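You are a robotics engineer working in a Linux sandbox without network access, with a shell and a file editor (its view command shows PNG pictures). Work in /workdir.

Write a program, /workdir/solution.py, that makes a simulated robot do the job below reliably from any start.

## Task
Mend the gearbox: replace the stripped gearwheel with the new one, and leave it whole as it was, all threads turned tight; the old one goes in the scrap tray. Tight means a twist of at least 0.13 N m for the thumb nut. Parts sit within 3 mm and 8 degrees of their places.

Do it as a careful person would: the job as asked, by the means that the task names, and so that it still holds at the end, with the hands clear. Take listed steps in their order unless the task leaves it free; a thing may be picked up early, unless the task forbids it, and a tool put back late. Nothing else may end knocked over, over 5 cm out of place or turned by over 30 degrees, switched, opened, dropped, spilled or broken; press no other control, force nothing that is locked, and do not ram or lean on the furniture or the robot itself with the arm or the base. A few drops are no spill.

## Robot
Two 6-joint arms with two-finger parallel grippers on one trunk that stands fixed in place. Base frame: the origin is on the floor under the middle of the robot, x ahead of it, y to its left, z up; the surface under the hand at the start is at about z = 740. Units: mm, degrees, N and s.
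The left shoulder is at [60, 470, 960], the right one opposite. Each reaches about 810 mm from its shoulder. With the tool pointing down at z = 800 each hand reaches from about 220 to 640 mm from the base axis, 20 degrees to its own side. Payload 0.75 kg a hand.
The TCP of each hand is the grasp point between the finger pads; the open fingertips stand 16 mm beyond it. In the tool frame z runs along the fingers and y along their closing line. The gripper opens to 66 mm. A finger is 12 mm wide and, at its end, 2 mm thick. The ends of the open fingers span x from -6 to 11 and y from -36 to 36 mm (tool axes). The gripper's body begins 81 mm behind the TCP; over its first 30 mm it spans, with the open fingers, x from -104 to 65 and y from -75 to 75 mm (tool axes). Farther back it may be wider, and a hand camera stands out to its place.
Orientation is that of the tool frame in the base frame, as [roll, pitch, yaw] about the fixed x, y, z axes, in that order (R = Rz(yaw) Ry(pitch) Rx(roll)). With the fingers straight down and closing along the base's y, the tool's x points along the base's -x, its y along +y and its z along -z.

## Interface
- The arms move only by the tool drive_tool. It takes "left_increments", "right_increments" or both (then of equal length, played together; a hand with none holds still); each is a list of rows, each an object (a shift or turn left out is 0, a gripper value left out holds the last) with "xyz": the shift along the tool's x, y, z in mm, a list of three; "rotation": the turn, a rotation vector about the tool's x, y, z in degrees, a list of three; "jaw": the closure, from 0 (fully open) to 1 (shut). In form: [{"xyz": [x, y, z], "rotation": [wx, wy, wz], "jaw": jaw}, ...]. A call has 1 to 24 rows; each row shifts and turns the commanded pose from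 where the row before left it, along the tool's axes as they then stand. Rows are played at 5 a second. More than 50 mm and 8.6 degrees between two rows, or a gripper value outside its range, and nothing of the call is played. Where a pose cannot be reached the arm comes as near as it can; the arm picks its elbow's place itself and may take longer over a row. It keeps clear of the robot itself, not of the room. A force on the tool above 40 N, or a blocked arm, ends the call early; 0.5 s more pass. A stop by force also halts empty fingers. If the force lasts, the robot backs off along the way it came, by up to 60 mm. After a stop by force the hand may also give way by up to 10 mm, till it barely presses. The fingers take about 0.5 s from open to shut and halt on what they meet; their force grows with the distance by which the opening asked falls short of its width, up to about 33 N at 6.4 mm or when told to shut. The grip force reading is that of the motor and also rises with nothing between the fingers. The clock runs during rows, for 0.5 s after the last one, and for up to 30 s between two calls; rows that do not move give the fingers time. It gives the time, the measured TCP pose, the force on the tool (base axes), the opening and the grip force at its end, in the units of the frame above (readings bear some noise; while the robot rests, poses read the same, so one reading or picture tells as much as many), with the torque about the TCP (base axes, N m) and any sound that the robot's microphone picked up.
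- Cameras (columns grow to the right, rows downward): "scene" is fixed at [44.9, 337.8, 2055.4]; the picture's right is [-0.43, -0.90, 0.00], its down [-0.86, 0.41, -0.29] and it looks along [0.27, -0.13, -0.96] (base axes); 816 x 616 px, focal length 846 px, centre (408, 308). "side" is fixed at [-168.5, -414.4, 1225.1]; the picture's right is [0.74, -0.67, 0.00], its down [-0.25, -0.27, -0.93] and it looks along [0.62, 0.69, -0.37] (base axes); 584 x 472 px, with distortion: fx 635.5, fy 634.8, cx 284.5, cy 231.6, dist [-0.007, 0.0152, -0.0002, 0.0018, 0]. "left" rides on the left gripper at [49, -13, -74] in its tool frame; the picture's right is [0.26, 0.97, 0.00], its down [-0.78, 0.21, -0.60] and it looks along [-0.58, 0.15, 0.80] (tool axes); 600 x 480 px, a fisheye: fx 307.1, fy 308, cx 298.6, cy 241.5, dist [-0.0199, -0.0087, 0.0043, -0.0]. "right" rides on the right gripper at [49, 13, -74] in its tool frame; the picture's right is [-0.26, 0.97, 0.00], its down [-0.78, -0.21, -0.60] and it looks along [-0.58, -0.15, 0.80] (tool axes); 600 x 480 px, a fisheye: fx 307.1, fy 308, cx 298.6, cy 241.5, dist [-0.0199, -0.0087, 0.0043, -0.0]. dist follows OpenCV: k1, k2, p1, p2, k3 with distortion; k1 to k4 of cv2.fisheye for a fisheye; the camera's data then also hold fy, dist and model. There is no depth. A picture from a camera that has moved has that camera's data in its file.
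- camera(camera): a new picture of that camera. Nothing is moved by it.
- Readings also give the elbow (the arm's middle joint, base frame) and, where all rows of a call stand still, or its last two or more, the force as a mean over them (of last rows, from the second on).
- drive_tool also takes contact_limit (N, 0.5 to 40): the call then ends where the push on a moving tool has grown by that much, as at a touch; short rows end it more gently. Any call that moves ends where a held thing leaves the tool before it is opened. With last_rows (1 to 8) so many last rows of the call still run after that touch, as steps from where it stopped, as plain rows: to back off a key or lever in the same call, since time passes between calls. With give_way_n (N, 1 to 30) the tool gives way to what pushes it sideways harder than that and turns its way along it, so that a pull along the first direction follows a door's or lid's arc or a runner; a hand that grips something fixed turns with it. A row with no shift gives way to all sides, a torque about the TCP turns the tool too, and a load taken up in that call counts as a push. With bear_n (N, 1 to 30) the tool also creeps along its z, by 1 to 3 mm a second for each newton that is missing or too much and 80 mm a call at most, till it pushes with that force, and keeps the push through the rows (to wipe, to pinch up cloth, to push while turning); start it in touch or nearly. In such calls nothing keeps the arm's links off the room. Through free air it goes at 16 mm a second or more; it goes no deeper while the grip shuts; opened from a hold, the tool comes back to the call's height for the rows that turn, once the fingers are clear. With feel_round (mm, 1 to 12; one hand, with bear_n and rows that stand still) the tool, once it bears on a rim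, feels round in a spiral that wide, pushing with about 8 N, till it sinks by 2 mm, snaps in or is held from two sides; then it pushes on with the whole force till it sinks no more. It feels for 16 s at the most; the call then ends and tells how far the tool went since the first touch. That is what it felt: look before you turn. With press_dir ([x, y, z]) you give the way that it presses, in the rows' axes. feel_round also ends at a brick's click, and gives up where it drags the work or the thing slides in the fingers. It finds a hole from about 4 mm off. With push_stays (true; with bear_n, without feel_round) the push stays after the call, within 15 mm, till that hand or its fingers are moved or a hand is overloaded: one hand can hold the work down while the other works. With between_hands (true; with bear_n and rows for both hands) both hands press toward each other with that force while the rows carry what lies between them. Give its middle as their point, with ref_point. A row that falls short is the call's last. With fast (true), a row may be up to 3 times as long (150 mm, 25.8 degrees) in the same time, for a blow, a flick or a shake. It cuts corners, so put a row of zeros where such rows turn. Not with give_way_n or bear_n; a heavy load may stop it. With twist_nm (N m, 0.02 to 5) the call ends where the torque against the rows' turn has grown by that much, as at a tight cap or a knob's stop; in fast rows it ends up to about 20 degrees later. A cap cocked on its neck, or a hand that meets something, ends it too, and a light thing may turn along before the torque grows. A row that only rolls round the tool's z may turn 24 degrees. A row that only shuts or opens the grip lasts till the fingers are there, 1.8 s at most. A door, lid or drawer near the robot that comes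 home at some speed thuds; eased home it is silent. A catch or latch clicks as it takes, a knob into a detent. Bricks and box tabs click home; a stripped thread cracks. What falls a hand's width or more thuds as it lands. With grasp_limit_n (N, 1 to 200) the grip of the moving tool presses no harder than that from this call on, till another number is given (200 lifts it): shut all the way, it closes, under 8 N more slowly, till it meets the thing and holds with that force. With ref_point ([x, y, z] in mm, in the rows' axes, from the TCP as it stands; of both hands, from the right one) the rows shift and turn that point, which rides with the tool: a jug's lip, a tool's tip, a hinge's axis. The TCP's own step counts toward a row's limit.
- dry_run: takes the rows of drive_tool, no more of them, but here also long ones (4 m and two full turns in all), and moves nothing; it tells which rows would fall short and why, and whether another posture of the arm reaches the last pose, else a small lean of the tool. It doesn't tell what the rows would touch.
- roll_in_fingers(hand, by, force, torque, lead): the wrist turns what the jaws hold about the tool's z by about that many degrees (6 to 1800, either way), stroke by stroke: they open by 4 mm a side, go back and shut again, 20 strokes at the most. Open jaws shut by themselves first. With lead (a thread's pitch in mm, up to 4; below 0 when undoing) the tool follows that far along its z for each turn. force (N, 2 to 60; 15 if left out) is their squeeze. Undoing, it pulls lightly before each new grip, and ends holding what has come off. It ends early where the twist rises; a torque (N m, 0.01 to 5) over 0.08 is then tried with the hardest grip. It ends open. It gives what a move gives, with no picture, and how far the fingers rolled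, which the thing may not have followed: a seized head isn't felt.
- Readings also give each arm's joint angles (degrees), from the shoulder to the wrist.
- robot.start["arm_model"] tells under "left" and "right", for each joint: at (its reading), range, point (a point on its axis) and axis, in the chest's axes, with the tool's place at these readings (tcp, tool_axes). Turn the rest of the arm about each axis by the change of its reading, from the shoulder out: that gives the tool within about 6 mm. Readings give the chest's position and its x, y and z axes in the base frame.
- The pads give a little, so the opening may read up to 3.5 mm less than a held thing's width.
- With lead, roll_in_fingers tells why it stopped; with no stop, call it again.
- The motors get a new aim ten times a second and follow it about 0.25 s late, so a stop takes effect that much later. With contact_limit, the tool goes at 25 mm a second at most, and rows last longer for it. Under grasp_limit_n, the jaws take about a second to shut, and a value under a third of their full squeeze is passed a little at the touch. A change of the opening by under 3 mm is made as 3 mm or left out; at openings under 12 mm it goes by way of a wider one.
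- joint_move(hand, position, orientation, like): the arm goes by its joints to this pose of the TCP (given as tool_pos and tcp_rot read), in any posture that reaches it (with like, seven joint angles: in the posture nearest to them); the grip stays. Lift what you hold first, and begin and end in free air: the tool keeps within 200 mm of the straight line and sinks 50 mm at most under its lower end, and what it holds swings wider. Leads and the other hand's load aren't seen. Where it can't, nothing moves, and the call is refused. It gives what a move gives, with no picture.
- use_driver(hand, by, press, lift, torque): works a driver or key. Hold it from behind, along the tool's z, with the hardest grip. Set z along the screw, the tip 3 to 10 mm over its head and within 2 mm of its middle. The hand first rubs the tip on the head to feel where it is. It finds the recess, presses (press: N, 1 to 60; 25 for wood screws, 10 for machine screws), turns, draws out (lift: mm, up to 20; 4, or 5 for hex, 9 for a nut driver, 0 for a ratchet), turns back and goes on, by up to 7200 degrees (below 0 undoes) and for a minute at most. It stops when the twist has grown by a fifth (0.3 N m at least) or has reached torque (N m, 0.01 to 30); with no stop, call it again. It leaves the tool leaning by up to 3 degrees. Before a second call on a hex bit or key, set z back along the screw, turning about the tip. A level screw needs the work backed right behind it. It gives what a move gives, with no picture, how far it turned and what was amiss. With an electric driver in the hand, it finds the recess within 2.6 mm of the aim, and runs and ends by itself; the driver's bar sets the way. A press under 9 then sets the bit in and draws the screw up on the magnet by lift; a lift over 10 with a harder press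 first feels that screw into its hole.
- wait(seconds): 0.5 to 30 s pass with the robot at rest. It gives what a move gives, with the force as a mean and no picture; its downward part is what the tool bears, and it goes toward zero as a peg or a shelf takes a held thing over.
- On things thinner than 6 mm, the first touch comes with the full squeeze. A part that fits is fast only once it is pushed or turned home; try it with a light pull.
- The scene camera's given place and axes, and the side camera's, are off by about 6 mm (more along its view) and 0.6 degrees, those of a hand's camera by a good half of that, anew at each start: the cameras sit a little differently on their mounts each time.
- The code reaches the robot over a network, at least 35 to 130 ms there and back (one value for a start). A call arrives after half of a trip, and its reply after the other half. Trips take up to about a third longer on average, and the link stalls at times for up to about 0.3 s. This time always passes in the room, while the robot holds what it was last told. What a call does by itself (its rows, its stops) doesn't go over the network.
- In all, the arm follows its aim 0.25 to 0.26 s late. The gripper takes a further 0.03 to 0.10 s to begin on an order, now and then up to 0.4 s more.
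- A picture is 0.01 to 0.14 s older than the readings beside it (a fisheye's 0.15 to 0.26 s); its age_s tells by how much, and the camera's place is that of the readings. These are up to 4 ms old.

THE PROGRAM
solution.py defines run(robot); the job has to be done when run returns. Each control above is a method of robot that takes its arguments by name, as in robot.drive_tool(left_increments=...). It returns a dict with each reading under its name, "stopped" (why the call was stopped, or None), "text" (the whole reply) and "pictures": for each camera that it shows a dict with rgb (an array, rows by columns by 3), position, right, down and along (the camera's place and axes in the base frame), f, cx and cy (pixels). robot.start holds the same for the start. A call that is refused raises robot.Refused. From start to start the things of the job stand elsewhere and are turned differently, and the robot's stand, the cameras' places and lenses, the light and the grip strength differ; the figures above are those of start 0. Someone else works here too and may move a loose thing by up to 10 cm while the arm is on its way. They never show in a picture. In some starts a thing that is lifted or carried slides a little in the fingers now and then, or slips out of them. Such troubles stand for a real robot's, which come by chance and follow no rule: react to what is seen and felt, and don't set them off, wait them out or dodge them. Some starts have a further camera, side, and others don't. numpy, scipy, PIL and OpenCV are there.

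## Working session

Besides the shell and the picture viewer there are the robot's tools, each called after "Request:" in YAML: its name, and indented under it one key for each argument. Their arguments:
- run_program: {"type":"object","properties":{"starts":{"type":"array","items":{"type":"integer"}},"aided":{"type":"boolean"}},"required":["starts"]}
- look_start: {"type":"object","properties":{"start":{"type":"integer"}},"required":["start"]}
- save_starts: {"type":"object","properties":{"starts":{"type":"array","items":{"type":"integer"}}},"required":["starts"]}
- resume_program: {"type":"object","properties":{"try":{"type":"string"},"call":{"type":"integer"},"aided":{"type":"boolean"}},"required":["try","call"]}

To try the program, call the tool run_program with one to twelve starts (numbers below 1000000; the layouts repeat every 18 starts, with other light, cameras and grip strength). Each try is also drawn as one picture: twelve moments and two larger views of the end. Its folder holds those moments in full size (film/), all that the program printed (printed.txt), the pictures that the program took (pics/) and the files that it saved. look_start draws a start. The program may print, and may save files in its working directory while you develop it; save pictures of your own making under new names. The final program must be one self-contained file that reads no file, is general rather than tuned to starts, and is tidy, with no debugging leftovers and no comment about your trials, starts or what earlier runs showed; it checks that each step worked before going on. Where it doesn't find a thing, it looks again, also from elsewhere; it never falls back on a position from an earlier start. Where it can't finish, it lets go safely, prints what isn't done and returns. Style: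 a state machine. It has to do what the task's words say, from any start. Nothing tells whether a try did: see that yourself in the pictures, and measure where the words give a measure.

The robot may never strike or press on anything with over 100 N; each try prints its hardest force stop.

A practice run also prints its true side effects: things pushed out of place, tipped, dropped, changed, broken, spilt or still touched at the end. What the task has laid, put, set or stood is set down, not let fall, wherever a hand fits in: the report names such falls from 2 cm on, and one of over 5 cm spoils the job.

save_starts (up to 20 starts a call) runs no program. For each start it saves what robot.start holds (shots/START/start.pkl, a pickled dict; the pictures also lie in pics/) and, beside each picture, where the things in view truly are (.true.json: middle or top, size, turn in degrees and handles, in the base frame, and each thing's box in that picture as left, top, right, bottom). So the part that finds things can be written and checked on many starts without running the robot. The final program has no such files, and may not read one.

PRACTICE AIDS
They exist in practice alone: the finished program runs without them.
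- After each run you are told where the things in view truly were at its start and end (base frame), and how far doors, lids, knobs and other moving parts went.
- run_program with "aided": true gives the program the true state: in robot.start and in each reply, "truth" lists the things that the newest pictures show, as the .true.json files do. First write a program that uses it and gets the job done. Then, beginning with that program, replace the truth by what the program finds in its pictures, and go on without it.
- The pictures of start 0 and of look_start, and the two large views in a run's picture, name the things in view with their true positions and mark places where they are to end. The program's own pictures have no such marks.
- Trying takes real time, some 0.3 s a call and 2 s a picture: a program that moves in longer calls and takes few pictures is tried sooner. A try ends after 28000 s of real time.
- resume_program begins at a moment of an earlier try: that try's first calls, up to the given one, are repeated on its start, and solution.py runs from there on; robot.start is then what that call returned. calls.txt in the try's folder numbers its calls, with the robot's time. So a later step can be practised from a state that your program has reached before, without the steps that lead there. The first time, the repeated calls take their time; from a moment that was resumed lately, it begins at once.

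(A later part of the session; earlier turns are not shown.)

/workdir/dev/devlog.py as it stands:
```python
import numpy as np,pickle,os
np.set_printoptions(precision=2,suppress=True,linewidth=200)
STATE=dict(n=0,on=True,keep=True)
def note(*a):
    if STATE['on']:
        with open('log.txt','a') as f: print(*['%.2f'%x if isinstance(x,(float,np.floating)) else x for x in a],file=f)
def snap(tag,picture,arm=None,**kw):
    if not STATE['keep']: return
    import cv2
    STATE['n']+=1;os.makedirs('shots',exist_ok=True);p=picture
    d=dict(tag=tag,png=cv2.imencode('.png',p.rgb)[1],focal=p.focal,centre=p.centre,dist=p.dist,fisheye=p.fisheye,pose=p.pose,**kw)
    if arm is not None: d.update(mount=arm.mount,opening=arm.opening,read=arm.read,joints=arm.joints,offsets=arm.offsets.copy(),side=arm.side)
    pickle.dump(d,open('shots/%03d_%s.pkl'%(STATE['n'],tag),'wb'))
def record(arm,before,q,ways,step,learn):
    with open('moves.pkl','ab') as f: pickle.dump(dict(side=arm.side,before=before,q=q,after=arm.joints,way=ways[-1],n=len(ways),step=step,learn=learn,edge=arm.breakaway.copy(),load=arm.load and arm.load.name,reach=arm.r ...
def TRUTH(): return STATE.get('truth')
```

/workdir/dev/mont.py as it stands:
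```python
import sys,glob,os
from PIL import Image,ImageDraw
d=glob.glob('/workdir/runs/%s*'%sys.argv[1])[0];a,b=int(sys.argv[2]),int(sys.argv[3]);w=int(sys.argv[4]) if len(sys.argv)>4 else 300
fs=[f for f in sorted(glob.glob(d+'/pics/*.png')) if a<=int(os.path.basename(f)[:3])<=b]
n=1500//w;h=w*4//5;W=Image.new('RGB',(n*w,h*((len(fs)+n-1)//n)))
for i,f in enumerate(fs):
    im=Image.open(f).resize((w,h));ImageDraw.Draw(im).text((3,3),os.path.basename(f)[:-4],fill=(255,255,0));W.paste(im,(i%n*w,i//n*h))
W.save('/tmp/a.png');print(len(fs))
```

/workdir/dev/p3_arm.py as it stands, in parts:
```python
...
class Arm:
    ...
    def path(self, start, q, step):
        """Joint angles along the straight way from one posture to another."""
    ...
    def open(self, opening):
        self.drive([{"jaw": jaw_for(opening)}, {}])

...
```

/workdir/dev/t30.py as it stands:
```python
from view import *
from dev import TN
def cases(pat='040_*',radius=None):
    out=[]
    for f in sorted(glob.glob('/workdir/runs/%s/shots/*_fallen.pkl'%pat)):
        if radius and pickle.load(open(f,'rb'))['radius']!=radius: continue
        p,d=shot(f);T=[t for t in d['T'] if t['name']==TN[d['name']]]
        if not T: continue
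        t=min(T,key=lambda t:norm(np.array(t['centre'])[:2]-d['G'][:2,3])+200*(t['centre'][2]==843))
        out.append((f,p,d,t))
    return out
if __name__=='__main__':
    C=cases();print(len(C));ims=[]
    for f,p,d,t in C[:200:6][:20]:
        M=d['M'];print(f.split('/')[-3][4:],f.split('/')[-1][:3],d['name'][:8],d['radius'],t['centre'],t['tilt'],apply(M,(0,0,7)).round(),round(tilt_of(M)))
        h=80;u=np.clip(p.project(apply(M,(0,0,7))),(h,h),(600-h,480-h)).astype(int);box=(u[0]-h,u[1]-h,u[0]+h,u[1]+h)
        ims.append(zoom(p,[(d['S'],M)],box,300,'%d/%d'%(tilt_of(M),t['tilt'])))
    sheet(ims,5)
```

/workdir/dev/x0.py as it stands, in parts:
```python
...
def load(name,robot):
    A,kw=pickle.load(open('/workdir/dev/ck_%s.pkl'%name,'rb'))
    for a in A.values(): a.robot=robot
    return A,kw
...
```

View /tmp/a.png

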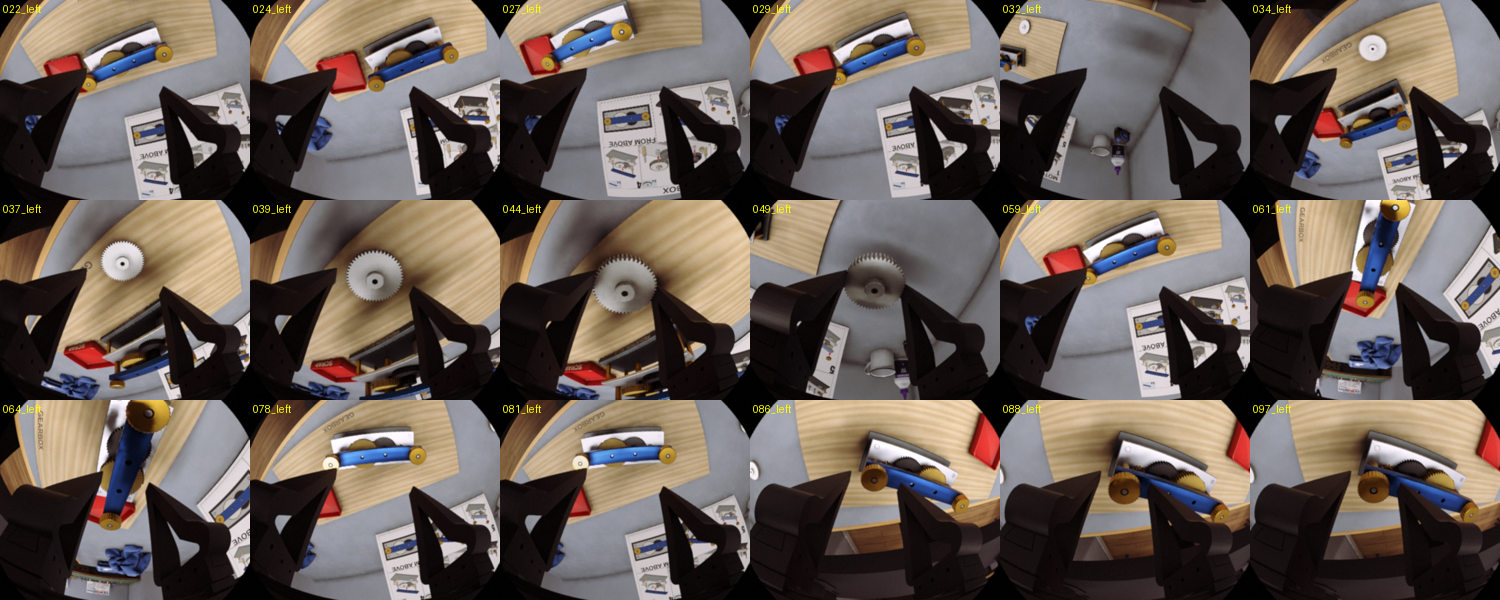

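Request:
run_program:
  starts: [139,140,141,142,143,144,145,146,147,148,149,150]

```text
start 139: the program ran to its end; ended at 1099 s after 706 calls; force stops 0; side effects: none; picture: runs/055_start139/film.png
truly, at the start (base frame, mm): gearbox bed middle [386.0, -7.0, 799.0], turned -121.0 degrees; idler gear middle [395.0, 7.0, 809.0], turned -121.0 degrees; gearwheel middle [422.0, 206.0, 757.0], turned 141.0 degrees; bearing bar middle [386.0, -7.0, 831.0], turned -121.0 degrees; thumb nut middle [418.0, 46.0, 843.0], turned -121.0 degrees; thumb nut middle [354.0, -61.0, 843.0], turned -121.0 degrees; stripped gearwheel middle [377.0, -22.0, 817.0], turned -121.0 degrees; scrap top [395.0, -168.0, 753.0], turned 6.0 degrees; scrap tray middle [395.0, -168.0, 760.0], turned 6.0 degrees; gearbox work board middle [421.0, -18.0, 744.0], turned -91.0 degrees; gearbox leaflet middle [684.0, 8.0, 873.0], turned -83.0 degrees; blue club t-shirt middle [464.0, -465.0, 775.0], its own corners (two of the hem, then the upper outer ends) [[489.0, -525.0, 741.0], [441.0, -474.0, 741.0], [475.0, -359.0, 741.0], [503.0, -440.0, 741.0]], the middle of its top edge [486.0, -449.0, 817.0], 17% lying open
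truly, at the end (base frame, mm): gearbox bed middle [384.0, -1.0, 799.0], turned -121.0 degrees; idler gear middle [392.0, 14.0, 809.0], turned -121.0 degrees; gearwheel middle [375.0, -16.0, 817.0], turned 49.0 degrees; bearing bar middle [384.0, -1.0, 831.0], turned -121.0 degrees; thumb nut middle [415.0, 52.0, 843.0], turned 106.0 degrees; thumb nut middle [352.0, -54.0, 843.0], turned 157.0 degrees; stripped gearwheel middle [393.0, -166.0, 761.0], turned -137.0 degrees; scrap top [394.0, -166.0, 753.0], turned 6.0 degrees; blue club t-shirt middle [464.0, -465.0, 775.0], its own corners (two of the hem, then the upper outer ends) [[489.0, -525.0, 741.0], [441.0, -474.0, 741.0], [475.0, -359.0, 741.0], [503.0, -440.0, 741.0]], the middle of its top edge [486.0, -449.0, 817.0], 17% lying open; scrap tray middle [394.0, -166.0, 760.0], turned 6.0 degrees; tape measure middle [650.0, 554.0, 773.0], turned -115.0 degrees
While screwing the thumb nuts tight: the right thumb nut sits askew in the fingers.
While screwing the thumb nuts tight: the left thumb nut does not get tight.
The gearbox is mended, its nuts tightened to 0.23 and 0.22 N m; the stripped gearwheel is in the scrap tray.

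start 140: the program ran to its end; ended at 938 s after 568 calls; force stops 0; side effects: none; picture: runs/055_start140/film.png
truly, at the start (base frame, mm): gearbox bed middle [368.0, 118.0, 799.0], turned -82.0 degrees; idler gear middle [366.0, 135.0, 809.0], turned -82.0 degrees; gearwheel middle [478.0, 288.0, 757.0], turned 34.0 degrees; bearing bar middle [368.0, 118.0, 831.0], turned -82.0 degrees; thumb nut middle [360.0, 180.0, 843.0], turned -82.0 degrees; thumb nut middle [376.0, 57.0, 843.0], turned -82.0 degrees; stripped gearwheel middle [370.0, 102.0, 817.0], turned -82.0 degrees; scrap top [500.0, -20.0, 753.0], turned -113.0 degrees; gearbox work board middle [416.0, 57.0, 744.0], turned -88.0 degrees; scrap tray middle [500.0, -20.0, 760.0], turned -113.0 degrees
truly, at the end (base frame, mm): gearbox bed middle [352.0, 115.0, 799.0], turned -82.0 degrees; idler gear middle [350.0, 131.0, 809.0], turned -82.0 degrees; gearwheel middle [354.0, 98.0, 817.0], turned 47.0 degrees; bearing bar middle [352.0, 115.0, 831.0], turned -83.0 degrees; thumb nut middle [344.0, 176.0, 843.0], turned 104.0 degrees; thumb nut middle [360.0, 53.0, 843.0], turned -160.0 degrees; stripped gearwheel middle [492.0, -7.0, 761.0], turned -89.0 degrees; scrap top [501.0, -20.0, 753.0], turned -113.0 degrees; blue club t-shirt middle [564.0, -465.0, 775.0], its own corners (two of the hem, then the upper outer ends) [[588.0, -525.0, 741.0], [541.0, -474.0, 741.0], [575.0, -359.0, 741.0], [603.0, -440.0, 741.0]], the middle of its top edge [586.0, -449.0, 817.0], 17% lying open
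The gearbox is mended, its nuts tightened to 0.23 and 0.23 N m; the stripped gearwheel is in the scrap tray.

start 141: the program ran to its end; ended at 1046 s after 627 calls; force stops 0; side effects: none; picture: runs/055_start141/film.png
truly, at the start (base frame, mm): gearbox bed middle [348.0, 40.0, 799.0], turned -87.0 degrees; idler gear middle [347.0, 57.0, 809.0], turned -87.0 degrees; gearwheel middle [456.0, 52.0, 757.0], turned -11.0 degrees; bearing bar middle [348.0, 40.0, 831.0], turned -87.0 degrees; thumb nut middle [345.0, 102.0, 843.0], turned -87.0 degrees; thumb nut middle [351.0, -22.0, 843.0], turned -87.0 degrees; stripped gearwheel middle [349.0, 23.0, 817.0], turned -87.0 degrees; scrap top [373.0, -165.0, 753.0], turned -99.0 degrees; scrap tray middle [373.0, -165.0, 760.0], turned -99.0 degrees; gearbox work board middle [360.0, 7.0, 744.0], turned -99.0 degrees; gearbox leaflet middle [666.0, 25.0, 873.0], turned -99.0 degrees
truly, at the end (base frame, mm): gearbox bed middle [345.0, 41.0, 799.0], turned -87.0 degrees; idler gear middle [344.0, 58.0, 809.0], turned -87.0 degrees; gearwheel middle [346.0, 24.0, 817.0], turned 98.0 degrees; bearing bar middle [345.0, 42.0, 831.0], turned -87.0 degrees; thumb nut middle [342.0, 103.0, 843.0], turned -141.0 degrees; thumb nut middle [348.0, -21.0, 843.0], turned -134.0 degrees; stripped gearwheel middle [375.0, -165.0, 761.0], turned -89.0 degrees; scrap top [374.0, -166.0, 753.0], turned -99.0 degrees; blue club t-shirt middle [464.0, -465.0, 775.0], its own corners (two of the hem, then the upper outer ends) [[488.0, -525.0, 741.0], [441.0, -474.0, 741.0], [475.0, -359.0, 741.0], [503.0, -440.0, 741.0]], the middle of its top edge [486.0, -449.0, 817.0], 17% lying open;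 scrap tray middle [374.0, -166.0, 760.0], turned -99.0 degrees; tape measure middle [650.0, 554.0, 773.0], turned -115.0 degrees
While taking the bearing bar off: the left arm was stopped: stopped in row 4 (left hand): the held thing left the tool; the commanded pose is now the measured one.
The gearbox is mended, its nuts tightened to 0.23 and 0.21 N m; the stripped gearwheel is in the scrap tray.

start 142: the program ran to its end; ended at 1050 s after 696 calls; force stops 0; side effects: none; picture: runs/055_start142/film.png
truly, at the start (base frame, mm): gearbox bed middle [355.0, 87.0, 799.0], turned -70.0 degrees; idler gear middle [349.0, 103.0, 809.0], turned -70.0 degrees; gearwheel middle [410.0, 245.0, 757.0], turned 40.0 degrees; bearing bar middle [355.0, 87.0, 831.0], turned -70.0 degrees; thumb nut middle [334.0, 146.0, 843.0], turned -70.0 degrees; thumb nut middle [376.0, 29.0, 843.0], turned -70.0 degrees; stripped gearwheel middle [361.0, 71.0, 817.0], turned -70.0 degrees; scrap top [349.0, -108.0, 753.0], turned -14.0 degrees; scrap tray middle [349.0, -108.0, 760.0], turned -14.0 degrees; gearbox work board middle [325.0, 53.0, 744.0], turned -87.0 degrees; gearbox leaflet middle [662.0, 47.0, 873.0], turned -85.0 degrees; blue club t-shirt middle [464.0, -415.0, 775.0], its own corners (two of the hem, then the upper outer ends) [[488.0, -475.0, 741.0], [441.0, -424.0, 741.0], [475.0, -309.0, 741.0], [503.0, -390.0, 741.0]], the middle of its top edge [486.0, -399.0, 817.0], 17% lying open
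truly, at the end (base frame, mm): gearbox bed middle [349.0, 97.0, 799.0], turned -78.0 degrees; idler gear middle [346.0, 114.0, 809.0], turned -78.0 degrees; gearwheel middle [353.0, 81.0, 817.0], turned 149.0 degrees; bearing bar middle [350.0, 98.0, 831.0], turned -78.0 degrees; thumb nut middle [336.0, 158.0, 843.0], turned -93.0 degrees; thumb nut middle [362.0, 37.0, 843.0], turned -59.0 degrees; stripped gearwheel middle [343.0, -93.0, 761.0], turned -50.0 degrees; scrap top [350.0, -106.0, 753.0], turned -14.0 degrees; blue club t-shirt middle [464.0, -415.0, 775.0], its own corners (two of the hem, then the upper outer ends) [[488.0, -475.0, 741.0], [441.0, -424.0, 741.0], [475.0, -309.0, 741.0], [503.0, -390.0, 741.0]], the middle of its top edge [486.0, -399.0, 817.0], 17% lying open; scrap tray middle [350.0, -106.0, 760.0], turned -14.0 degrees; tape measure middle [650.0, 604.0, 773.0], turned -115.0 degrees
While fitting the bearing bar: the left arm was stopped: stopped in row 7 (left hand): the held thing left the tool; the commanded pose is now the measured one.
The gearbox is mended, its nuts tightened to 0.23 and 0.24 N m; the stripped gearwheel is in the scrap tray.

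start 143: the program ran to its end; ended at 897 s after 555 calls; force stops 0; side effects: none; picture: runs/055_start143/film.png
truly, at the start (base frame, mm): gearbox bed middle [326.0, 200.0, 799.0], turned -86.0 degrees; idler gear middle [325.0, 217.0, 809.0], turned -86.0 degrees; gearwheel middle [436.0, 254.0, 757.0], turned -82.0 degrees; bearing bar middle [326.0, 200.0, 831.0], turned -86.0 degrees; thumb nut middle [322.0, 262.0, 843.0], turned -86.0 degrees; thumb nut middle [330.0, 138.0, 843.0], turned -86.0 degrees; stripped gearwheel middle [327.0, 183.0, 817.0], turned -86.0 degrees; scrap top [457.0, -46.0, 753.0], turned -12.0 degrees; gearbox work board middle [395.0, 67.0, 744.0], turned -88.0 degrees; scrap tray middle [457.0, -46.0, 760.0], turned -12.0 degrees; gearbox leaflet middle [684.0, 144.0, 873.0], turned -101.0 degrees
truly, at the end (base frame, mm): gearbox bed middle [324.0, 204.0, 799.0], turned -88.0 degrees; idler gear middle [324.0, 221.0, 809.0], turned -88.0 degrees; gearwheel middle [325.0, 187.0, 817.0], turned -87.0 degrees; bearing bar middle [324.0, 204.0, 831.0], turned -88.0 degrees; thumb nut middle [322.0, 266.0, 843.0], turned 19.0 degrees; thumb nut middle [327.0, 142.0, 843.0], turned -22.0 degrees; stripped gearwheel middle [451.0, -38.0, 761.0], turned -60.0 degrees; scrap top [457.0, -46.0, 753.0], turned -12.0 degrees; blue club t-shirt middle [464.0, -465.0, 775.0], its own corners (two of the hem, then the upper outer ends) [[488.0, -525.0, 741.0], [441.0, -474.0, 741.0], [475.0, -359.0, 741.0], [503.0, -440.0, 741.0]], the middle of its top edge [486.0, -449.0, 817.0], 17% lying open; tape measure middle [650.0, 554.0, 773.0], turned -115.0 degrees
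The gearbox is mended, its nuts tightened to 0.23 and 0.21 N m; the stripped gearwheel is in the scrap tray.

start 144: the program ran to its end; ended at 1037 s after 594 calls; force stops 0; side effects: none; picture: runs/055_start144/film.png
truly, at the start (base frame, mm): gearbox bed middle [357.0, 122.0, 799.0], turned -65.0 degrees; idler gear middle [350.0, 137.0, 809.0], turned -65.0 degrees; gearwheel middle [414.0, 327.0, 757.0], turned 135.0 degrees; bearing bar middle [357.0, 122.0, 831.0], turned -65.0 degrees; thumb nut middle [330.0, 178.0, 843.0], turned -65.0 degrees; thumb nut middle [383.0, 66.0, 843.0], turned -65.0 degrees; stripped gearwheel middle [364.0, 106.0, 817.0], turned -65.0 degrees; scrap top [445.0, -42.0, 753.0], turned 149.0 degrees; scrap tray middle [445.0, -42.0, 760.0], turned 149.0 degrees; gearbox work board middle [388.0, 107.0, 744.0], turned -81.0 degrees; gearbox leaflet middle [704.0, 207.0, 873.0], turned -97.0 degrees
truly, at the end (base frame, mm): gearbox bed middle [354.0, 120.0, 799.0], turned -66.0 degrees; idler gear middle [348.0, 135.0, 809.0], turned -66.0 degrees; gearwheel middle [414.0, 327.0, 757.0], turned 135.0 degrees; bearing bar middle [372.0, 452.0, 751.0], turned 27.0 degrees; thumb nut middle [479.0, 401.0, 747.0], turned -123.0 degrees; thumb nut middle [527.0, 326.0, 747.0], turned -113.0 degrees; stripped gearwheel middle [361.0, 104.0, 817.0], turned -58.0 degrees; scrap top [445.0, -42.0, 753.0], turned 149.0 degrees; blue club t-shirt middle [514.0, -415.0, 775.0], its own corners (two of the hem, then the upper outer ends) [[538.0, -475.0, 741.0], [491.0, -424.0, 741.0], [525.0, -309.0, 741.0], [553.0, -390.0, 741.0]], the middle of its top edge [536.0, -399.0, 817.0], 17% lying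 open; gearbox work board middle [388.0, 106.0, 744.0], turned -81.0 degrees
While taking the bearing bar off: the left arm was stopped: stopped in row 5 (left hand): the held thing left the tool; the commanded pose is now the measured one.
While taking the bearing bar off: the left arm was stopped: stopped in row 6 (left hand): the held thing left the tool; the commanded pose is now the measured one.
While taking the bearing bar off: the left arm does not find the bearing bar within its reach.
While fetching a part with the other arm: the right arm does not find the bearing bar within its reach.
While taking the bearing bar off: the left arm does not find the bearing bar within its reach.
While fetching a part with the other arm: the right arm does not find the bearing bar within its reach.
While taking the bearing bar off: the left arm does not find the bearing bar within its reach.
While fetching a part with the other arm: the right arm does not find the bearing bar within its reach.
While taking the bearing bar off: the left arm does not find the bearing bar within its reach.
While fetching a part with the other arm: the right arm does not find the bearing bar within its reach.
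Not done: taking the bearing bar off; putting the stripped gearwheel in the scrap tray; fitting the new gearwheel; fitting the bearing bar; screwing the thumb nuts tight; checking the mended gearbox; putting the gearbox back.

start 145: the program ran to its end; ended at 998 s after 639 calls; force stops 0; side effects: none; picture: runs/055_start145/film.png
truly, at the start (base frame, mm): gearbox bed middle [343.0, 23.0, 799.0], turned -62.0 degrees; idler gear middle [335.0, 38.0, 809.0], turned -62.0 degrees; gearwheel middle [495.0, 170.0, 753.0], turned -170.0 degrees; bearing bar middle [343.0, 23.0, 831.0], turned -62.0 degrees; thumb nut middle [314.0, 78.0, 843.0], turned -62.0 degrees; thumb nut middle [372.0, -32.0, 843.0], turned -62.0 degrees; stripped gearwheel middle [351.0, 8.0, 817.0], turned -62.0 degrees; scrap top [419.0, -137.0, 753.0], turned -113.0 degrees; scrap tray middle [419.0, -137.0, 760.0], turned -113.0 degrees; gearbox work board middle [389.0, 4.0, 744.0], turned -78.0 degrees; gearbox leaflet middle [719.0, -9.0, 873.0], turned -91.0 degrees; blue club t-shirt middle [514.0, -465.0, 775.0], its own corners (two of the hem, then the upper outer ends) [[539.0, -524.0, 741.0], [491.0, -474.0, 741.0], [525.0, -359.0, 741.0], [553.0, -440.0, 741.0]], the middle of its top edge [536.0, -449.0, 817.0], 17% lying open
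truly, at the end (base frame, mm): gearbox bed middle [343.0, 28.0, 799.0], turned -62.0 degrees; idler gear middle [335.0, 43.0, 809.0], turned -62.0 degrees; gearwheel middle [351.0, 13.0, 817.0], turned -56.0 degrees; bearing bar middle [343.0, 28.0, 831.0], turned -62.0 degrees; thumb nut middle [314.0, 83.0, 843.0], turned -123.0 degrees; thumb nut middle [372.0, -27.0, 843.0], turned -58.0 degrees; stripped gearwheel middle [419.0, -140.0, 761.0], turned -126.0 degrees; scrap top [422.0, -140.0, 753.0], turned -113.0 degrees; blue club t-shirt middle [514.0, -465.0, 775.0], its own corners (two of the hem, then the upper outer ends) [[539.0, -524.0, 741.0], [491.0, -474.0, 741.0], [525.0, -359.0, 741.0], [553.0, -440.0, 741.0]], the middle of its top edge [536.0, -449.0, 817.0], 17% lying open; scrap tray middle [422.0, -140.0, 760.0], turned -113.0 degrees
The gearbox is mended, its nuts tightened to 0.23 and 0.22 N m; the stripped gearwheel is in the scrap tray.

start 146: the program ran to its end; ended at 988 s after 623 calls; force stops 0; side effects: none; picture: runs/055_start146/film.png
truly, at the start (base frame, mm): gearbox bed middle [351.0, 24.0, 799.0], turned -75.0 degrees; idler gear middle [346.0, 41.0, 809.0], turned -75.0 degrees; gearwheel middle [490.0, 141.0, 757.0], turned -158.0 degrees; bearing bar middle [351.0, 24.0, 831.0], turned -75.0 degrees; thumb nut middle [334.0, 84.0, 843.0], turned -75.0 degrees; thumb nut middle [367.0, -35.0, 843.0], turned -75.0 degrees; stripped gearwheel middle [355.0, 8.0, 817.0], turned -75.0 degrees; scrap top [417.0, -156.0, 753.0], turned -91.0 degrees; scrap tray middle [417.0, -156.0, 760.0], turned -91.0 degrees; gearbox work board middle [381.0, 13.0, 744.0], turned -91.0 degrees
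truly, at the end (base frame, mm): gearbox bed middle [351.0, 26.0, 799.0], turned -75.0 degrees; idler gear middle [346.0, 42.0, 809.0], turned -75.0 degrees; gearwheel middle [355.0, 10.0, 817.0], turned -133.0 degrees; bearing bar middle [350.0, 26.0, 831.0], turned -75.0 degrees; thumb nut middle [334.0, 86.0, 843.0], turned 174.0 degrees; thumb nut middle [367.0, -34.0, 843.0], turned -115.0 degrees; stripped gearwheel middle [418.0, -156.0, 761.0], turned -120.0 degrees; scrap top [417.0, -156.0, 753.0], turned -91.0 degrees; blue club t-shirt middle [464.0, -465.0, 775.0], its own corners (two of the hem, then the upper outer ends) [[488.0, -525.0, 741.0], [441.0, -474.0, 741.0], [475.0, -359.0, 741.0], [503.0, -440.0, 741.0]], the middle of its top edge [486.0, -449.0, 817.0], 17% lying open; scrap tray middle [417.0, -156.0, 760.0], turned -91.0 degrees; tape measure middle [650.0, 554.0, 773.0], turned -115.0 degrees
While fitting the new gearwheel: the new gearwheel is not where it was.
The gearbox is mended, its nuts tightened to 0.23 and 0.22 N m; the stripped gearwheel is in the scrap tray.

start 147: the program ran to its end; ended at 1008 s after 633 calls; force stops 0; side effects: none; picture: runs/055_start147/film.png
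truly, at the start (base frame, mm): gearbox bed middle [337.0, 58.0, 799.0], turned -82.0 degrees; idler gear middle [335.0, 75.0, 809.0], turned -82.0 degrees; gearwheel middle [460.0, 145.0, 757.0], turned 149.0 degrees; bearing bar middle [337.0, 58.0, 831.0], turned -82.0 degrees; thumb nut middle [329.0, 120.0, 843.0], turned -82.0 degrees; thumb nut middle [346.0, -3.0, 843.0], turned -82.0 degrees; stripped gearwheel middle [340.0, 42.0, 817.0], turned -82.0 degrees; scrap top [417.0, -159.0, 753.0], turned 156.0 degrees; gearbox work board middle [391.0, -10.0, 744.0], turned -82.0 degrees; scrap tray middle [417.0, -159.0, 760.0], turned 156.0 degrees; gearbox leaflet middle [702.0, 39.0, 873.0], turned -95.0 degrees
truly, at the end (base frame, mm): gearbox bed middle [336.0, 58.0, 799.0], turned -82.0 degrees; idler gear middle [334.0, 75.0, 809.0], turned -82.0 degrees; gearwheel middle [338.0, 41.0, 817.0], turned 158.0 degrees; bearing bar middle [336.0, 58.0, 831.0], turned -82.0 degrees; thumb nut middle [327.0, 120.0, 843.0], turned -165.0 degrees; thumb nut middle [344.0, -3.0, 843.0], turned -170.0 degrees; stripped gearwheel middle [416.0, -161.0, 761.0], turned -119.0 degrees; scrap top [418.0, -160.0, 753.0], turned 156.0 degrees; blue club t-shirt middle [464.0, -465.0, 775.0], its own corners (two of the hem, then the upper outer ends) [[488.0, -525.0, 741.0], [441.0, -474.0, 741.0], [475.0, -359.0, 741.0], [503.0, -440.0, 741.0]], the middle of its top edge [486.0, -449.0, 817.0], 17% lying open; scrap tray middle [418.0, -160.0, 760.0], turned 156.0 degrees; tape measure middle [650.0, 554.0, 773.0], turned -115.0 degrees
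While fitting the bearing bar: the bearing bar is not where it was.
The gearbox is mended, its nuts tightened to 0.25 and 0.22 N m; the stripped gearwheel is in the scrap tray.

start 148: the program ran to its end; ended at 860 s after 525 calls; force stops 0; side effects: none; picture: runs/055_start148/film.png
truly, at the start (base frame, mm): gearbox bed middle [390.0, 69.0, 799.0], turned -71.0 degrees; idler gear middle [385.0, 85.0, 809.0], turned -71.0 degrees; gearwheel middle [512.0, 254.0, 757.0], turned -129.0 degrees; bearing bar middle [390.0, 69.0, 831.0], turned -71.0 degrees; thumb nut middle [371.0, 128.0, 843.0], turned -71.0 degrees; thumb nut middle [410.0, 10.0, 843.0], turned -71.0 degrees; stripped gearwheel middle [396.0, 53.0, 817.0], turned -71.0 degrees; scrap top [479.0, -106.0, 753.0], turned -83.0 degrees; scrap tray middle [479.0, -106.0, 760.0], turned -83.0 degrees; gearbox work board middle [419.0, 56.0, 744.0], turned -83.0 degrees
truly, at the end (base frame, mm): gearbox bed middle [389.0, 72.0, 799.0], turned -71.0 degrees; idler gear middle [384.0, 89.0, 809.0], turned -72.0 degrees; gearwheel middle [395.0, 57.0, 817.0], turned -108.0 degrees; bearing bar middle [389.0, 72.0, 831.0], turned -71.0 degrees; thumb nut middle [370.0, 131.0, 843.0], turned -148.0 degrees; thumb nut middle [409.0, 14.0, 843.0], turned -36.0 degrees; stripped gearwheel middle [478.0, -104.0, 761.0], turned -118.0 degrees; scrap top [482.0, -110.0, 753.0], turned -83.0 degrees; blue club t-shirt middle [564.0, -465.0, 775.0], its own corners (two of the hem, then the upper outer ends) [[588.0, -525.0, 741.0], [541.0, -474.0, 741.0], [575.0, -359.0, 741.0], [603.0, -440.0, 741.0]], the middle of its top edge [586.0, -449.0, 817.0], 17% lying open
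The gearbox is mended, its nuts tightened to 0.27 and 0.25 N m; the stripped gearwheel is in the scrap tray.

start 149: the program ran to its end; ended at 1080 s after 695 calls; force stops 0; side effects: none; picture: runs/055_start149/film.png
truly, at the start (base frame, mm): gearbox bed middle [422.0, 58.0, 799.0], turned -128.0 degrees; idler gear middle [433.0, 71.0, 809.0], turned -128.0 degrees; gearwheel middle [489.0, 256.0, 757.0], turned -156.0 degrees; bearing bar middle [422.0, 58.0, 831.0], turned -128.0 degrees; thumb nut middle [460.0, 107.0, 843.0], turned -128.0 degrees; thumb nut middle [385.0, 9.0, 843.0], turned -128.0 degrees; stripped gearwheel middle [412.0, 44.0, 817.0], turned -128.0 degrees; scrap top [472.0, -118.0, 753.0], turned -108.0 degrees; scrap tray middle [472.0, -118.0, 760.0], turned -108.0 degrees; gearbox work board middle [402.0, 26.0, 744.0], turned -90.0 degrees; gearbox leaflet middle [653.0, 168.0, 873.0], turned -90.0 degrees; blue club t-shirt middle [464.0, -465.0, 775.0], its own corners (two of the hem, then the upper outer ends) [[489.0, -525.0, 741.0], [441.0, -474.0, 741.0], [475.0, -359.0, 741.0], [503.0, -440.0, 741.0]], the middle of its top edge [486.0, -449.0, 817.0], 17% lying open
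truly, at the end (base frame, mm): gearbox bed middle [417.0, 64.0, 799.0], turned -128.0 degrees; idler gear middle [428.0, 78.0, 809.0], turned -128.0 degrees; gearwheel middle [407.0, 51.0, 817.0], turned -104.0 degrees; bearing bar middle [417.0, 64.0, 831.0], turned -128.0 degrees; thumb nut middle [455.0, 113.0, 843.0], turned -147.0 degrees; thumb nut middle [379.0, 15.0, 843.0], turned 142.0 degrees; stripped gearwheel middle [471.0, -115.0, 761.0], turned -175.0 degrees; scrap top [472.0, -114.0, 753.0], turned -108.0 degrees; blue club t-shirt middle [464.0, -465.0, 775.0], its own corners (two of the hem, then the upper outer ends) [[489.0, -525.0, 741.0], [441.0, -474.0, 741.0], [475.0, -359.0, 741.0], [503.0, -440.0, 741.0]], the middle of its top edge [486.0, -449.0, 817.0], 17% lying open
The gearbox is mended, its nuts tightened to 0.24 and 0.21 N m; the stripped gearwheel is in the scrap tray.

start 150: the program ran to its end; ended at 1036 s after 636 calls; force stops 0; side effects: none; picture: runs/055_start150/film.png
truly, at the start (base frame, mm): gearbox bed middle [466.0, 35.0, 799.0], turned -96.0 degrees; idler gear middle [467.0, 52.0, 809.0], turned -96.0 degrees; gearwheel middle [356.0, 112.0, 757.0], turned -20.0 degrees; bearing bar middle [466.0, 35.0, 831.0], turned -96.0 degrees; thumb nut middle [472.0, 97.0, 843.0], turned -96.0 degrees; thumb nut middle [459.0, -26.0, 843.0], turned -96.0 degrees; stripped gearwheel middle [464.0, 18.0, 817.0], turned -96.0 degrees; scrap top [442.0, -119.0, 753.0], turned -114.0 degrees; gearbox work board middle [426.0, 32.0, 744.0], turned -98.0 degrees; scrap tray middle [442.0, -119.0, 760.0], turned -114.0 degrees; gearbox leaflet middle [781.0, 115.0, 873.0], turned -99.0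 degrees
truly, at the end (base frame, mm): gearbox bed middle [461.0, 41.0, 799.0], turned -96.0 degrees; idler gear middle [463.0, 58.0, 809.0], turned -97.0 degrees; gearwheel middle [459.0, 24.0, 817.0], turned -44.0 degrees; bearing bar middle [462.0, 41.0, 831.0], turned -96.0 degrees; thumb nut middle [468.0, 103.0, 843.0], turned 93.0 degrees; thumb nut middle [455.0, -20.0, 843.0], turned 140.0 degrees; stripped gearwheel middle [441.0, -119.0, 761.0], turned -147.0 degrees; scrap top [443.0, -119.0, 753.0], turned -114.0 degrees; blue club t-shirt middle [564.0, -465.0, 775.0], its own corners (two of the hem, then the upper outer ends) [[588.0, -525.0, 741.0], [541.0, -474.0, 741.0], [575.0, -359.0, 741.0], [603.0, -440.0, 741.0]], the middle of its top edge [586.0, -449.0, 817.0], 17% lying open; scrap tray middle [443.0, -119.0, 760.0], turned -114.0 degrees
The gearbox is mended, its nuts tightened to 0.22 and 0.23 N m; the stripped gearwheel is in the scrap tray.
```

```bash
cd /workdir; grep joint_move runs/055_start144/calls.txt; python - <<'E'
import glob,os,json
r='055_start144'
out=[]
for f in sorted(glob.glob('/workdir/runs/%s/pics/*_left.json'%r)):
    j=json.load(open(f));p=j['position']
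    n=int(os.path.basename(f)[:3])
    if 185<n<300: out.append('%d:(%.0f,%.0f,%.0f)'%(n,*p))
print(r,' '.join(out))
E
python dev/mont.py 055_start144 196 268 250
```

```text
1 0.8 s joint_move
9 8.9 s joint_move
175 315.3 s joint_move
207 366.8 s joint_move
055_start144 195:(307,145,1014) 197:(319,156,972) 199:(319,154,935) 204:(317,154,951) 213:(308,218,988) 217:(340,146,903) 221:(369,219,894) 223:(368,220,855) 234:(370,221,849) 238:(310,319,973) 249:(313,453,978) 251:(315,484,977) 253:(308,368,979) 256:(223,455,978) 258:(391,454,978) 260:(360,486,978) 262:(360,484,977) 264:(356,409,978) 266:(273,483,977) 268:(440,485,977) 271:(354,286,978) 273:(357,376,977) 275:(357,196,977) 277:(269,294,977) 279:(436,285,976) 281:(360,69,978) 284:(358,164,978) 286:(340,6,963) 288:(274,73,979) 290:(425,80,974)
19
```

View /tmp/a.png

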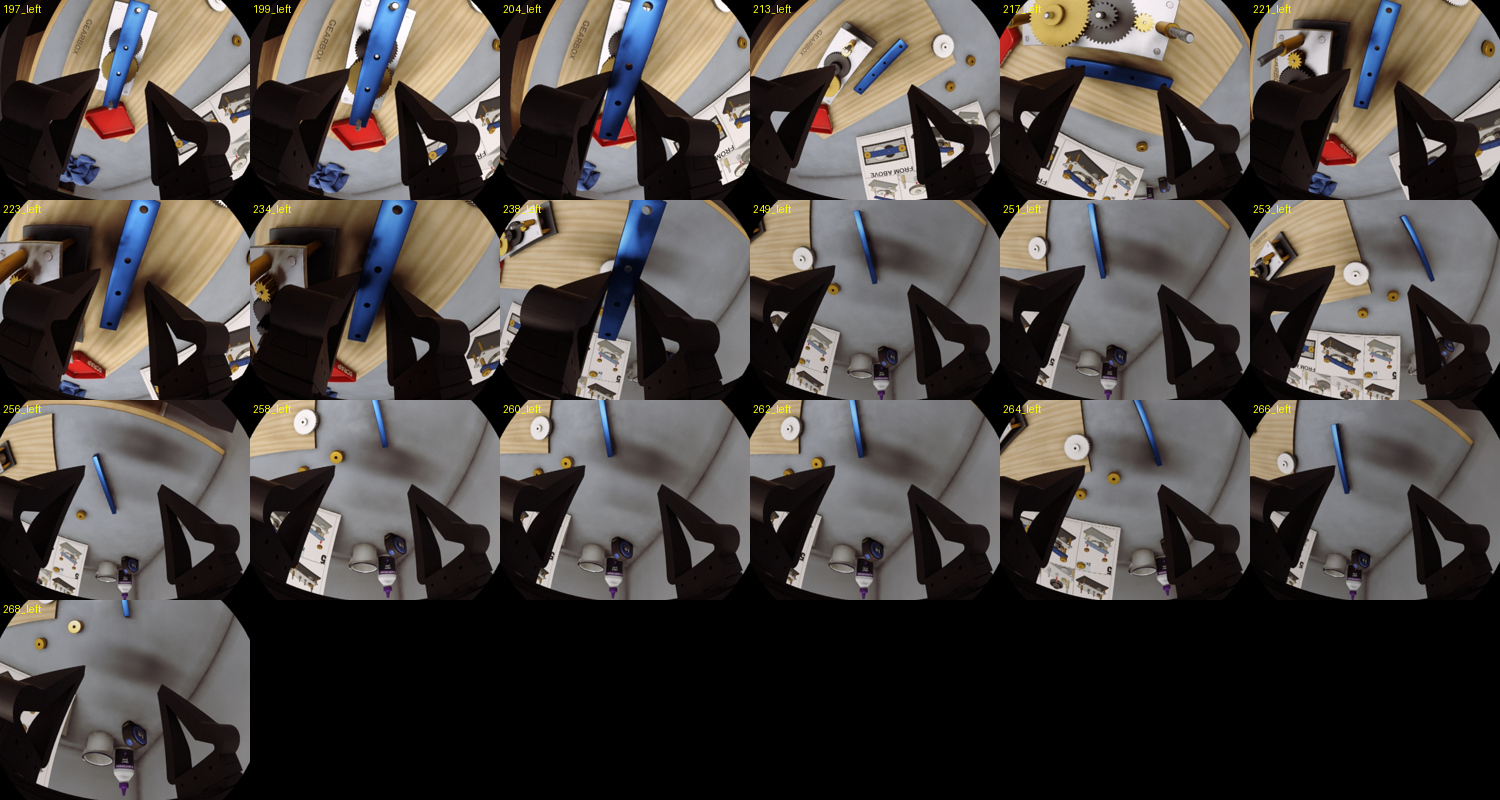

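```bash
cd /workdir/dev
cat t39.py; grep -n "^def \|^class " dev.py; sed -n '/^def bars/,$p' dev.py | head -75; cat stub.py
```

```text
from t30 import *
import time,multiprocessing as mp,devlog,os
devlog.STATE.update(on=False,keep=False);cv2.setNumThreads(1)
def one(f):
    p,d=shot(f);T=[t for t in d['T'] if t['name']=='bearing bar']
    if not T: return None
    t=T[0];run=os.path.dirname(os.path.dirname(f))
    job=pickle.load(open(sorted(glob.glob(run+'/ck_*_RE*.pkl'))[-1],'rb'))[0];job.box=d['box'];c=d['G'][:3,3]
    bar=job.bar;bar.fallen=True;bar.mounted=False;bar.pose=d['G'];t0=time.time()
    if norm((np.array(t['centre'])-c)[:2])>d['radius'] or t['centre'][2]<700 or not p.shows(p.project(np.array(t['centre']))[None])[0]: return None
    M=job.spot(p,bar,c,d['radius']);tt=abs(wrap(t['tilt'],180));kind='flat' if tt<12 else 'lean' if tt<50 else 'side'
    v='MISS' if M is None else 'FALSE' if norm(apply(M,(0,0,5))[:2]-t['centre'][:2])>30 or abs(apply(M,(0,0,5))[2]-t['centre'][2])>12 or abs(abs(wrap(tilt_of(M),180))-tt)>15 else 'ok'
    return (kind,d['radius'],v),f.split('/')[-3],f.split('/')[-1][:3],t['centre'],t['tilt'],M is not None and (apply(M,(0,0,5)).round().tolist(),round(tilt_of(M))),round(time.time()-t0,1)
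if __name__=='__main__':
    F=sorted(glob.glob('/workdir/runs/051_*/shots/*_fallen.pkl'))+sorted(glob.glob('/workdir/runs/050_start11/shots/*_fallen.pkl'))[:25]
    F=[f for f in F if 'start14' not in f and ('start2/' not in f or int(f.split('/')[-1][:3])<70)]
    with mp.Pool(2) as P: R=[r for r in P.map(one,F,1) if r]
    print(sorted(Counter(r[0] for r in R).items()),max(r[-1] for r in R))
    for r in [r for r in R if r[0][2]=='FALSE'][:14]: print(*r)
3:class Rob:
15:def truth(job,*names):
18:def checkpoint(job,tag=None):
28:def start(robot,stop=()):
33:def restore(robot,run,call):
37:def resume(robot,run,call,stop=()):
42:def dropper(p,names=None,limit=2,seed=None):
58:def true_of(job,part):
61:def drop(job,part,rng,where,tilt=0):
71:def juggle(robot,plan,seed=0):
93:def slides(robot,variants):
127:def verify(robot):
148:def strays(robot,plan,seed=0):
173:class Parker:
177:def bars(robot,count,seed=0):
def bars(robot,count,seed=0):
    STOP[:]=['REMOVE_BAR'];job=Job(Rob(robot));rng=np.random.default_rng(int(abs(robot.start['left_tool_pos'][0]*10))+seed)
    try: job.run()
    except SystemExit: pass
    STOP[:]=[];L,part=job.left,job.bar
    for k in range(count):
        try:
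            job.pick_up(L,part)
            P=apply(job.box,(rng.uniform(-120,0),rng.uniform(-60,60),rng.uniform(135,160)));P[0]=np.clip(P[0],340,470)
            if k%3==2: P=np.array((rng.uniform(360,450),rng.uniform(220,330),TRAVEL_HEIGHT))
            R=pointing_down(L.bearing(P)+rng.uniform(-90,90));R=R@turn((rng.choice((0,20,-20,30,-30)),rng.uniform(-10,10),0))
            job.travel(L,frame(R,P+(0,0,12)))
            L.drive([{'jaw':jaw_for(part.width+14)},{},{},{}]);job.lose(L);job.robot.wait(seconds=2)
        except Trouble as t:
            note('TROUBLE before drop',t);print('before drop:',t);job.recover();continue
        before=true_of(job,part);n=job.robot.n;note('DROP',part.name,P,before);job.checkpoint('D%d'%k)
        job.troubles.clear();job.state=State.REMOVE_BAR
        job.remove_bar=Parker(job,part);job.run();del job.remove_bar
        print(k,before,'->',true_of(job,part),job.robot.n-n,'calls')
        if max(job.troubles.values(),default=0)>=TRIES: return
import sys;sys.path.insert(0,'/workdir/dev')
import dev
def run(robot): dev.start(robot)
```

```bash
cd /workdir/dev; sed -n 1,40p dev.py | cut -c1-260; grep -n "def spot_fallen" -A14 p7_job.py | cut -c1-170
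```

```text
from p8_states import *
import devlog,pickle,os,time,glob
class Rob:
    def __init__(s,r,n=0): s.r=r;s.n=n;s.start=r.start;s.Refused=r.Refused;s.clock=0
    def __getattr__(s,k):
        f=getattr(s.r,k)
        def g(**kw):
            s.n+=1;x=f(**kw);s.clock=x.get('clock',s.clock)
            if k=='camera': devlog.STATE['truth']=[t for t in x.get('truth',[]) if t['name'] in ('thumb nut','bearing bar','gearwheel','stripped gearwheel')]
            t=[l for l in x['text'].split('\n') if 'sound' in l.lower() or 'heard' in l.lower()]
            if t or x.get('stopped'): note('  !!',s.n,s.clock,x.get('stopped'),t)
            if x.get('stopped'): print('!!',s.n,x.get('stopped')[:90],t)
            return x
        return g
def truth(job,*names):
    T=job.robot.camera(camera='scene').get('truth',[])
    note('  TRUE',[(t['name'],t['centre'],t['yaw'],t['tilt']) for t in T if t['name'] in names])
def checkpoint(job,tag=None):
    r=job.robot;tag=tag or job.state.name
    note('==',tag,'call',r.n,'clock',r.clock)
    if job.state.name=='RECOVER': truth(job,'thumb nut','gearbox bed','bearing bar','gearwheel','stripped gearwheel','scrap tray')
    job.robot=job.left.robot=job.right.robot=None
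    pickle.dump((job,r.n,[k for k in r.start['pictures']]),open('ck_%04d_%s.pkl'%(r.n,tag),'wb'))
    job.robot=job.left.robot=job.right.robot=r
    if job.state.name in STOP: raise SystemExit('stop')
Job.checkpoint=checkpoint
STOP=[]
def start(robot,stop=()):
    STOP[:]=stop
    job=Job(Rob(robot))
    try: job.run()
    except SystemExit as e: print('EXIT',e)
def restore(robot,run,call):
    job,n,cams=pickle.load(open(glob.glob('/workdir/runs/%s*/ck_%04d_*.pkl'%(run,call))[0],'rb'))
    r=Rob(robot,n);r.start=dict(robot.start,pictures=dict.fromkeys(cams));job.robot=job.left.robot=job.right.robot=r
    return job
def resume(robot,run,call,stop=()):
    STOP[:]=stop
    try: restore(robot,run,call).run()
    except SystemExit as e: print('EXIT',e)
375:    def spot_fallen(self, picture, part, centre, radius):
376-        places, floors = [], self.floor_at(centre) + np.array((0, PLATE_TOP, BAR_SEAT))
377-        for pose in fallen_places(picture, part.look, centre, radius, floors):
378-            u = picture.project(pose[:3, 3])
379-            if self.may_lie(picture, part, pose) and all(norm(u - picture.project(other[:3, 3])) > 15 for other in places):
380-                places.append(pose)
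381-        fits = [(pose, merit) for place in places[:4] for pose, merit in any_way_up(picture, part.solids, part.boss, place)
382-                if norm((pose[:3, 3] - centre)[:2]) < radius + 20 and self.may_lie(picture, part, pose)
383-                and any(stands_out(picture, look, part.shape[0], pose) > 0.7 for look in part.look.variants())]
384-        note("   fallen", part.name, [(round(s, 2), M[:3, 3].round(), round(tilt_of(M))) for M, s in sorted(fits, key=lambda f: -f[1])[:3]])
385-        seen, merit = best_fit(fits + [(part.pose, 0.0)])
386-        snap("fallen", picture, None, G=frame(p=centre), M=seen, S=part.solids, name=part.name, T=TRUTH(), radius=radius, box=self.box, board=self.board)
387-        return seen if merit > GOOD_FIT + (0.25 if 45 < tilt_of(seen) < 135 else 0.1) else None
388-
389-    def notice_neighbours(self, picture, part):
```

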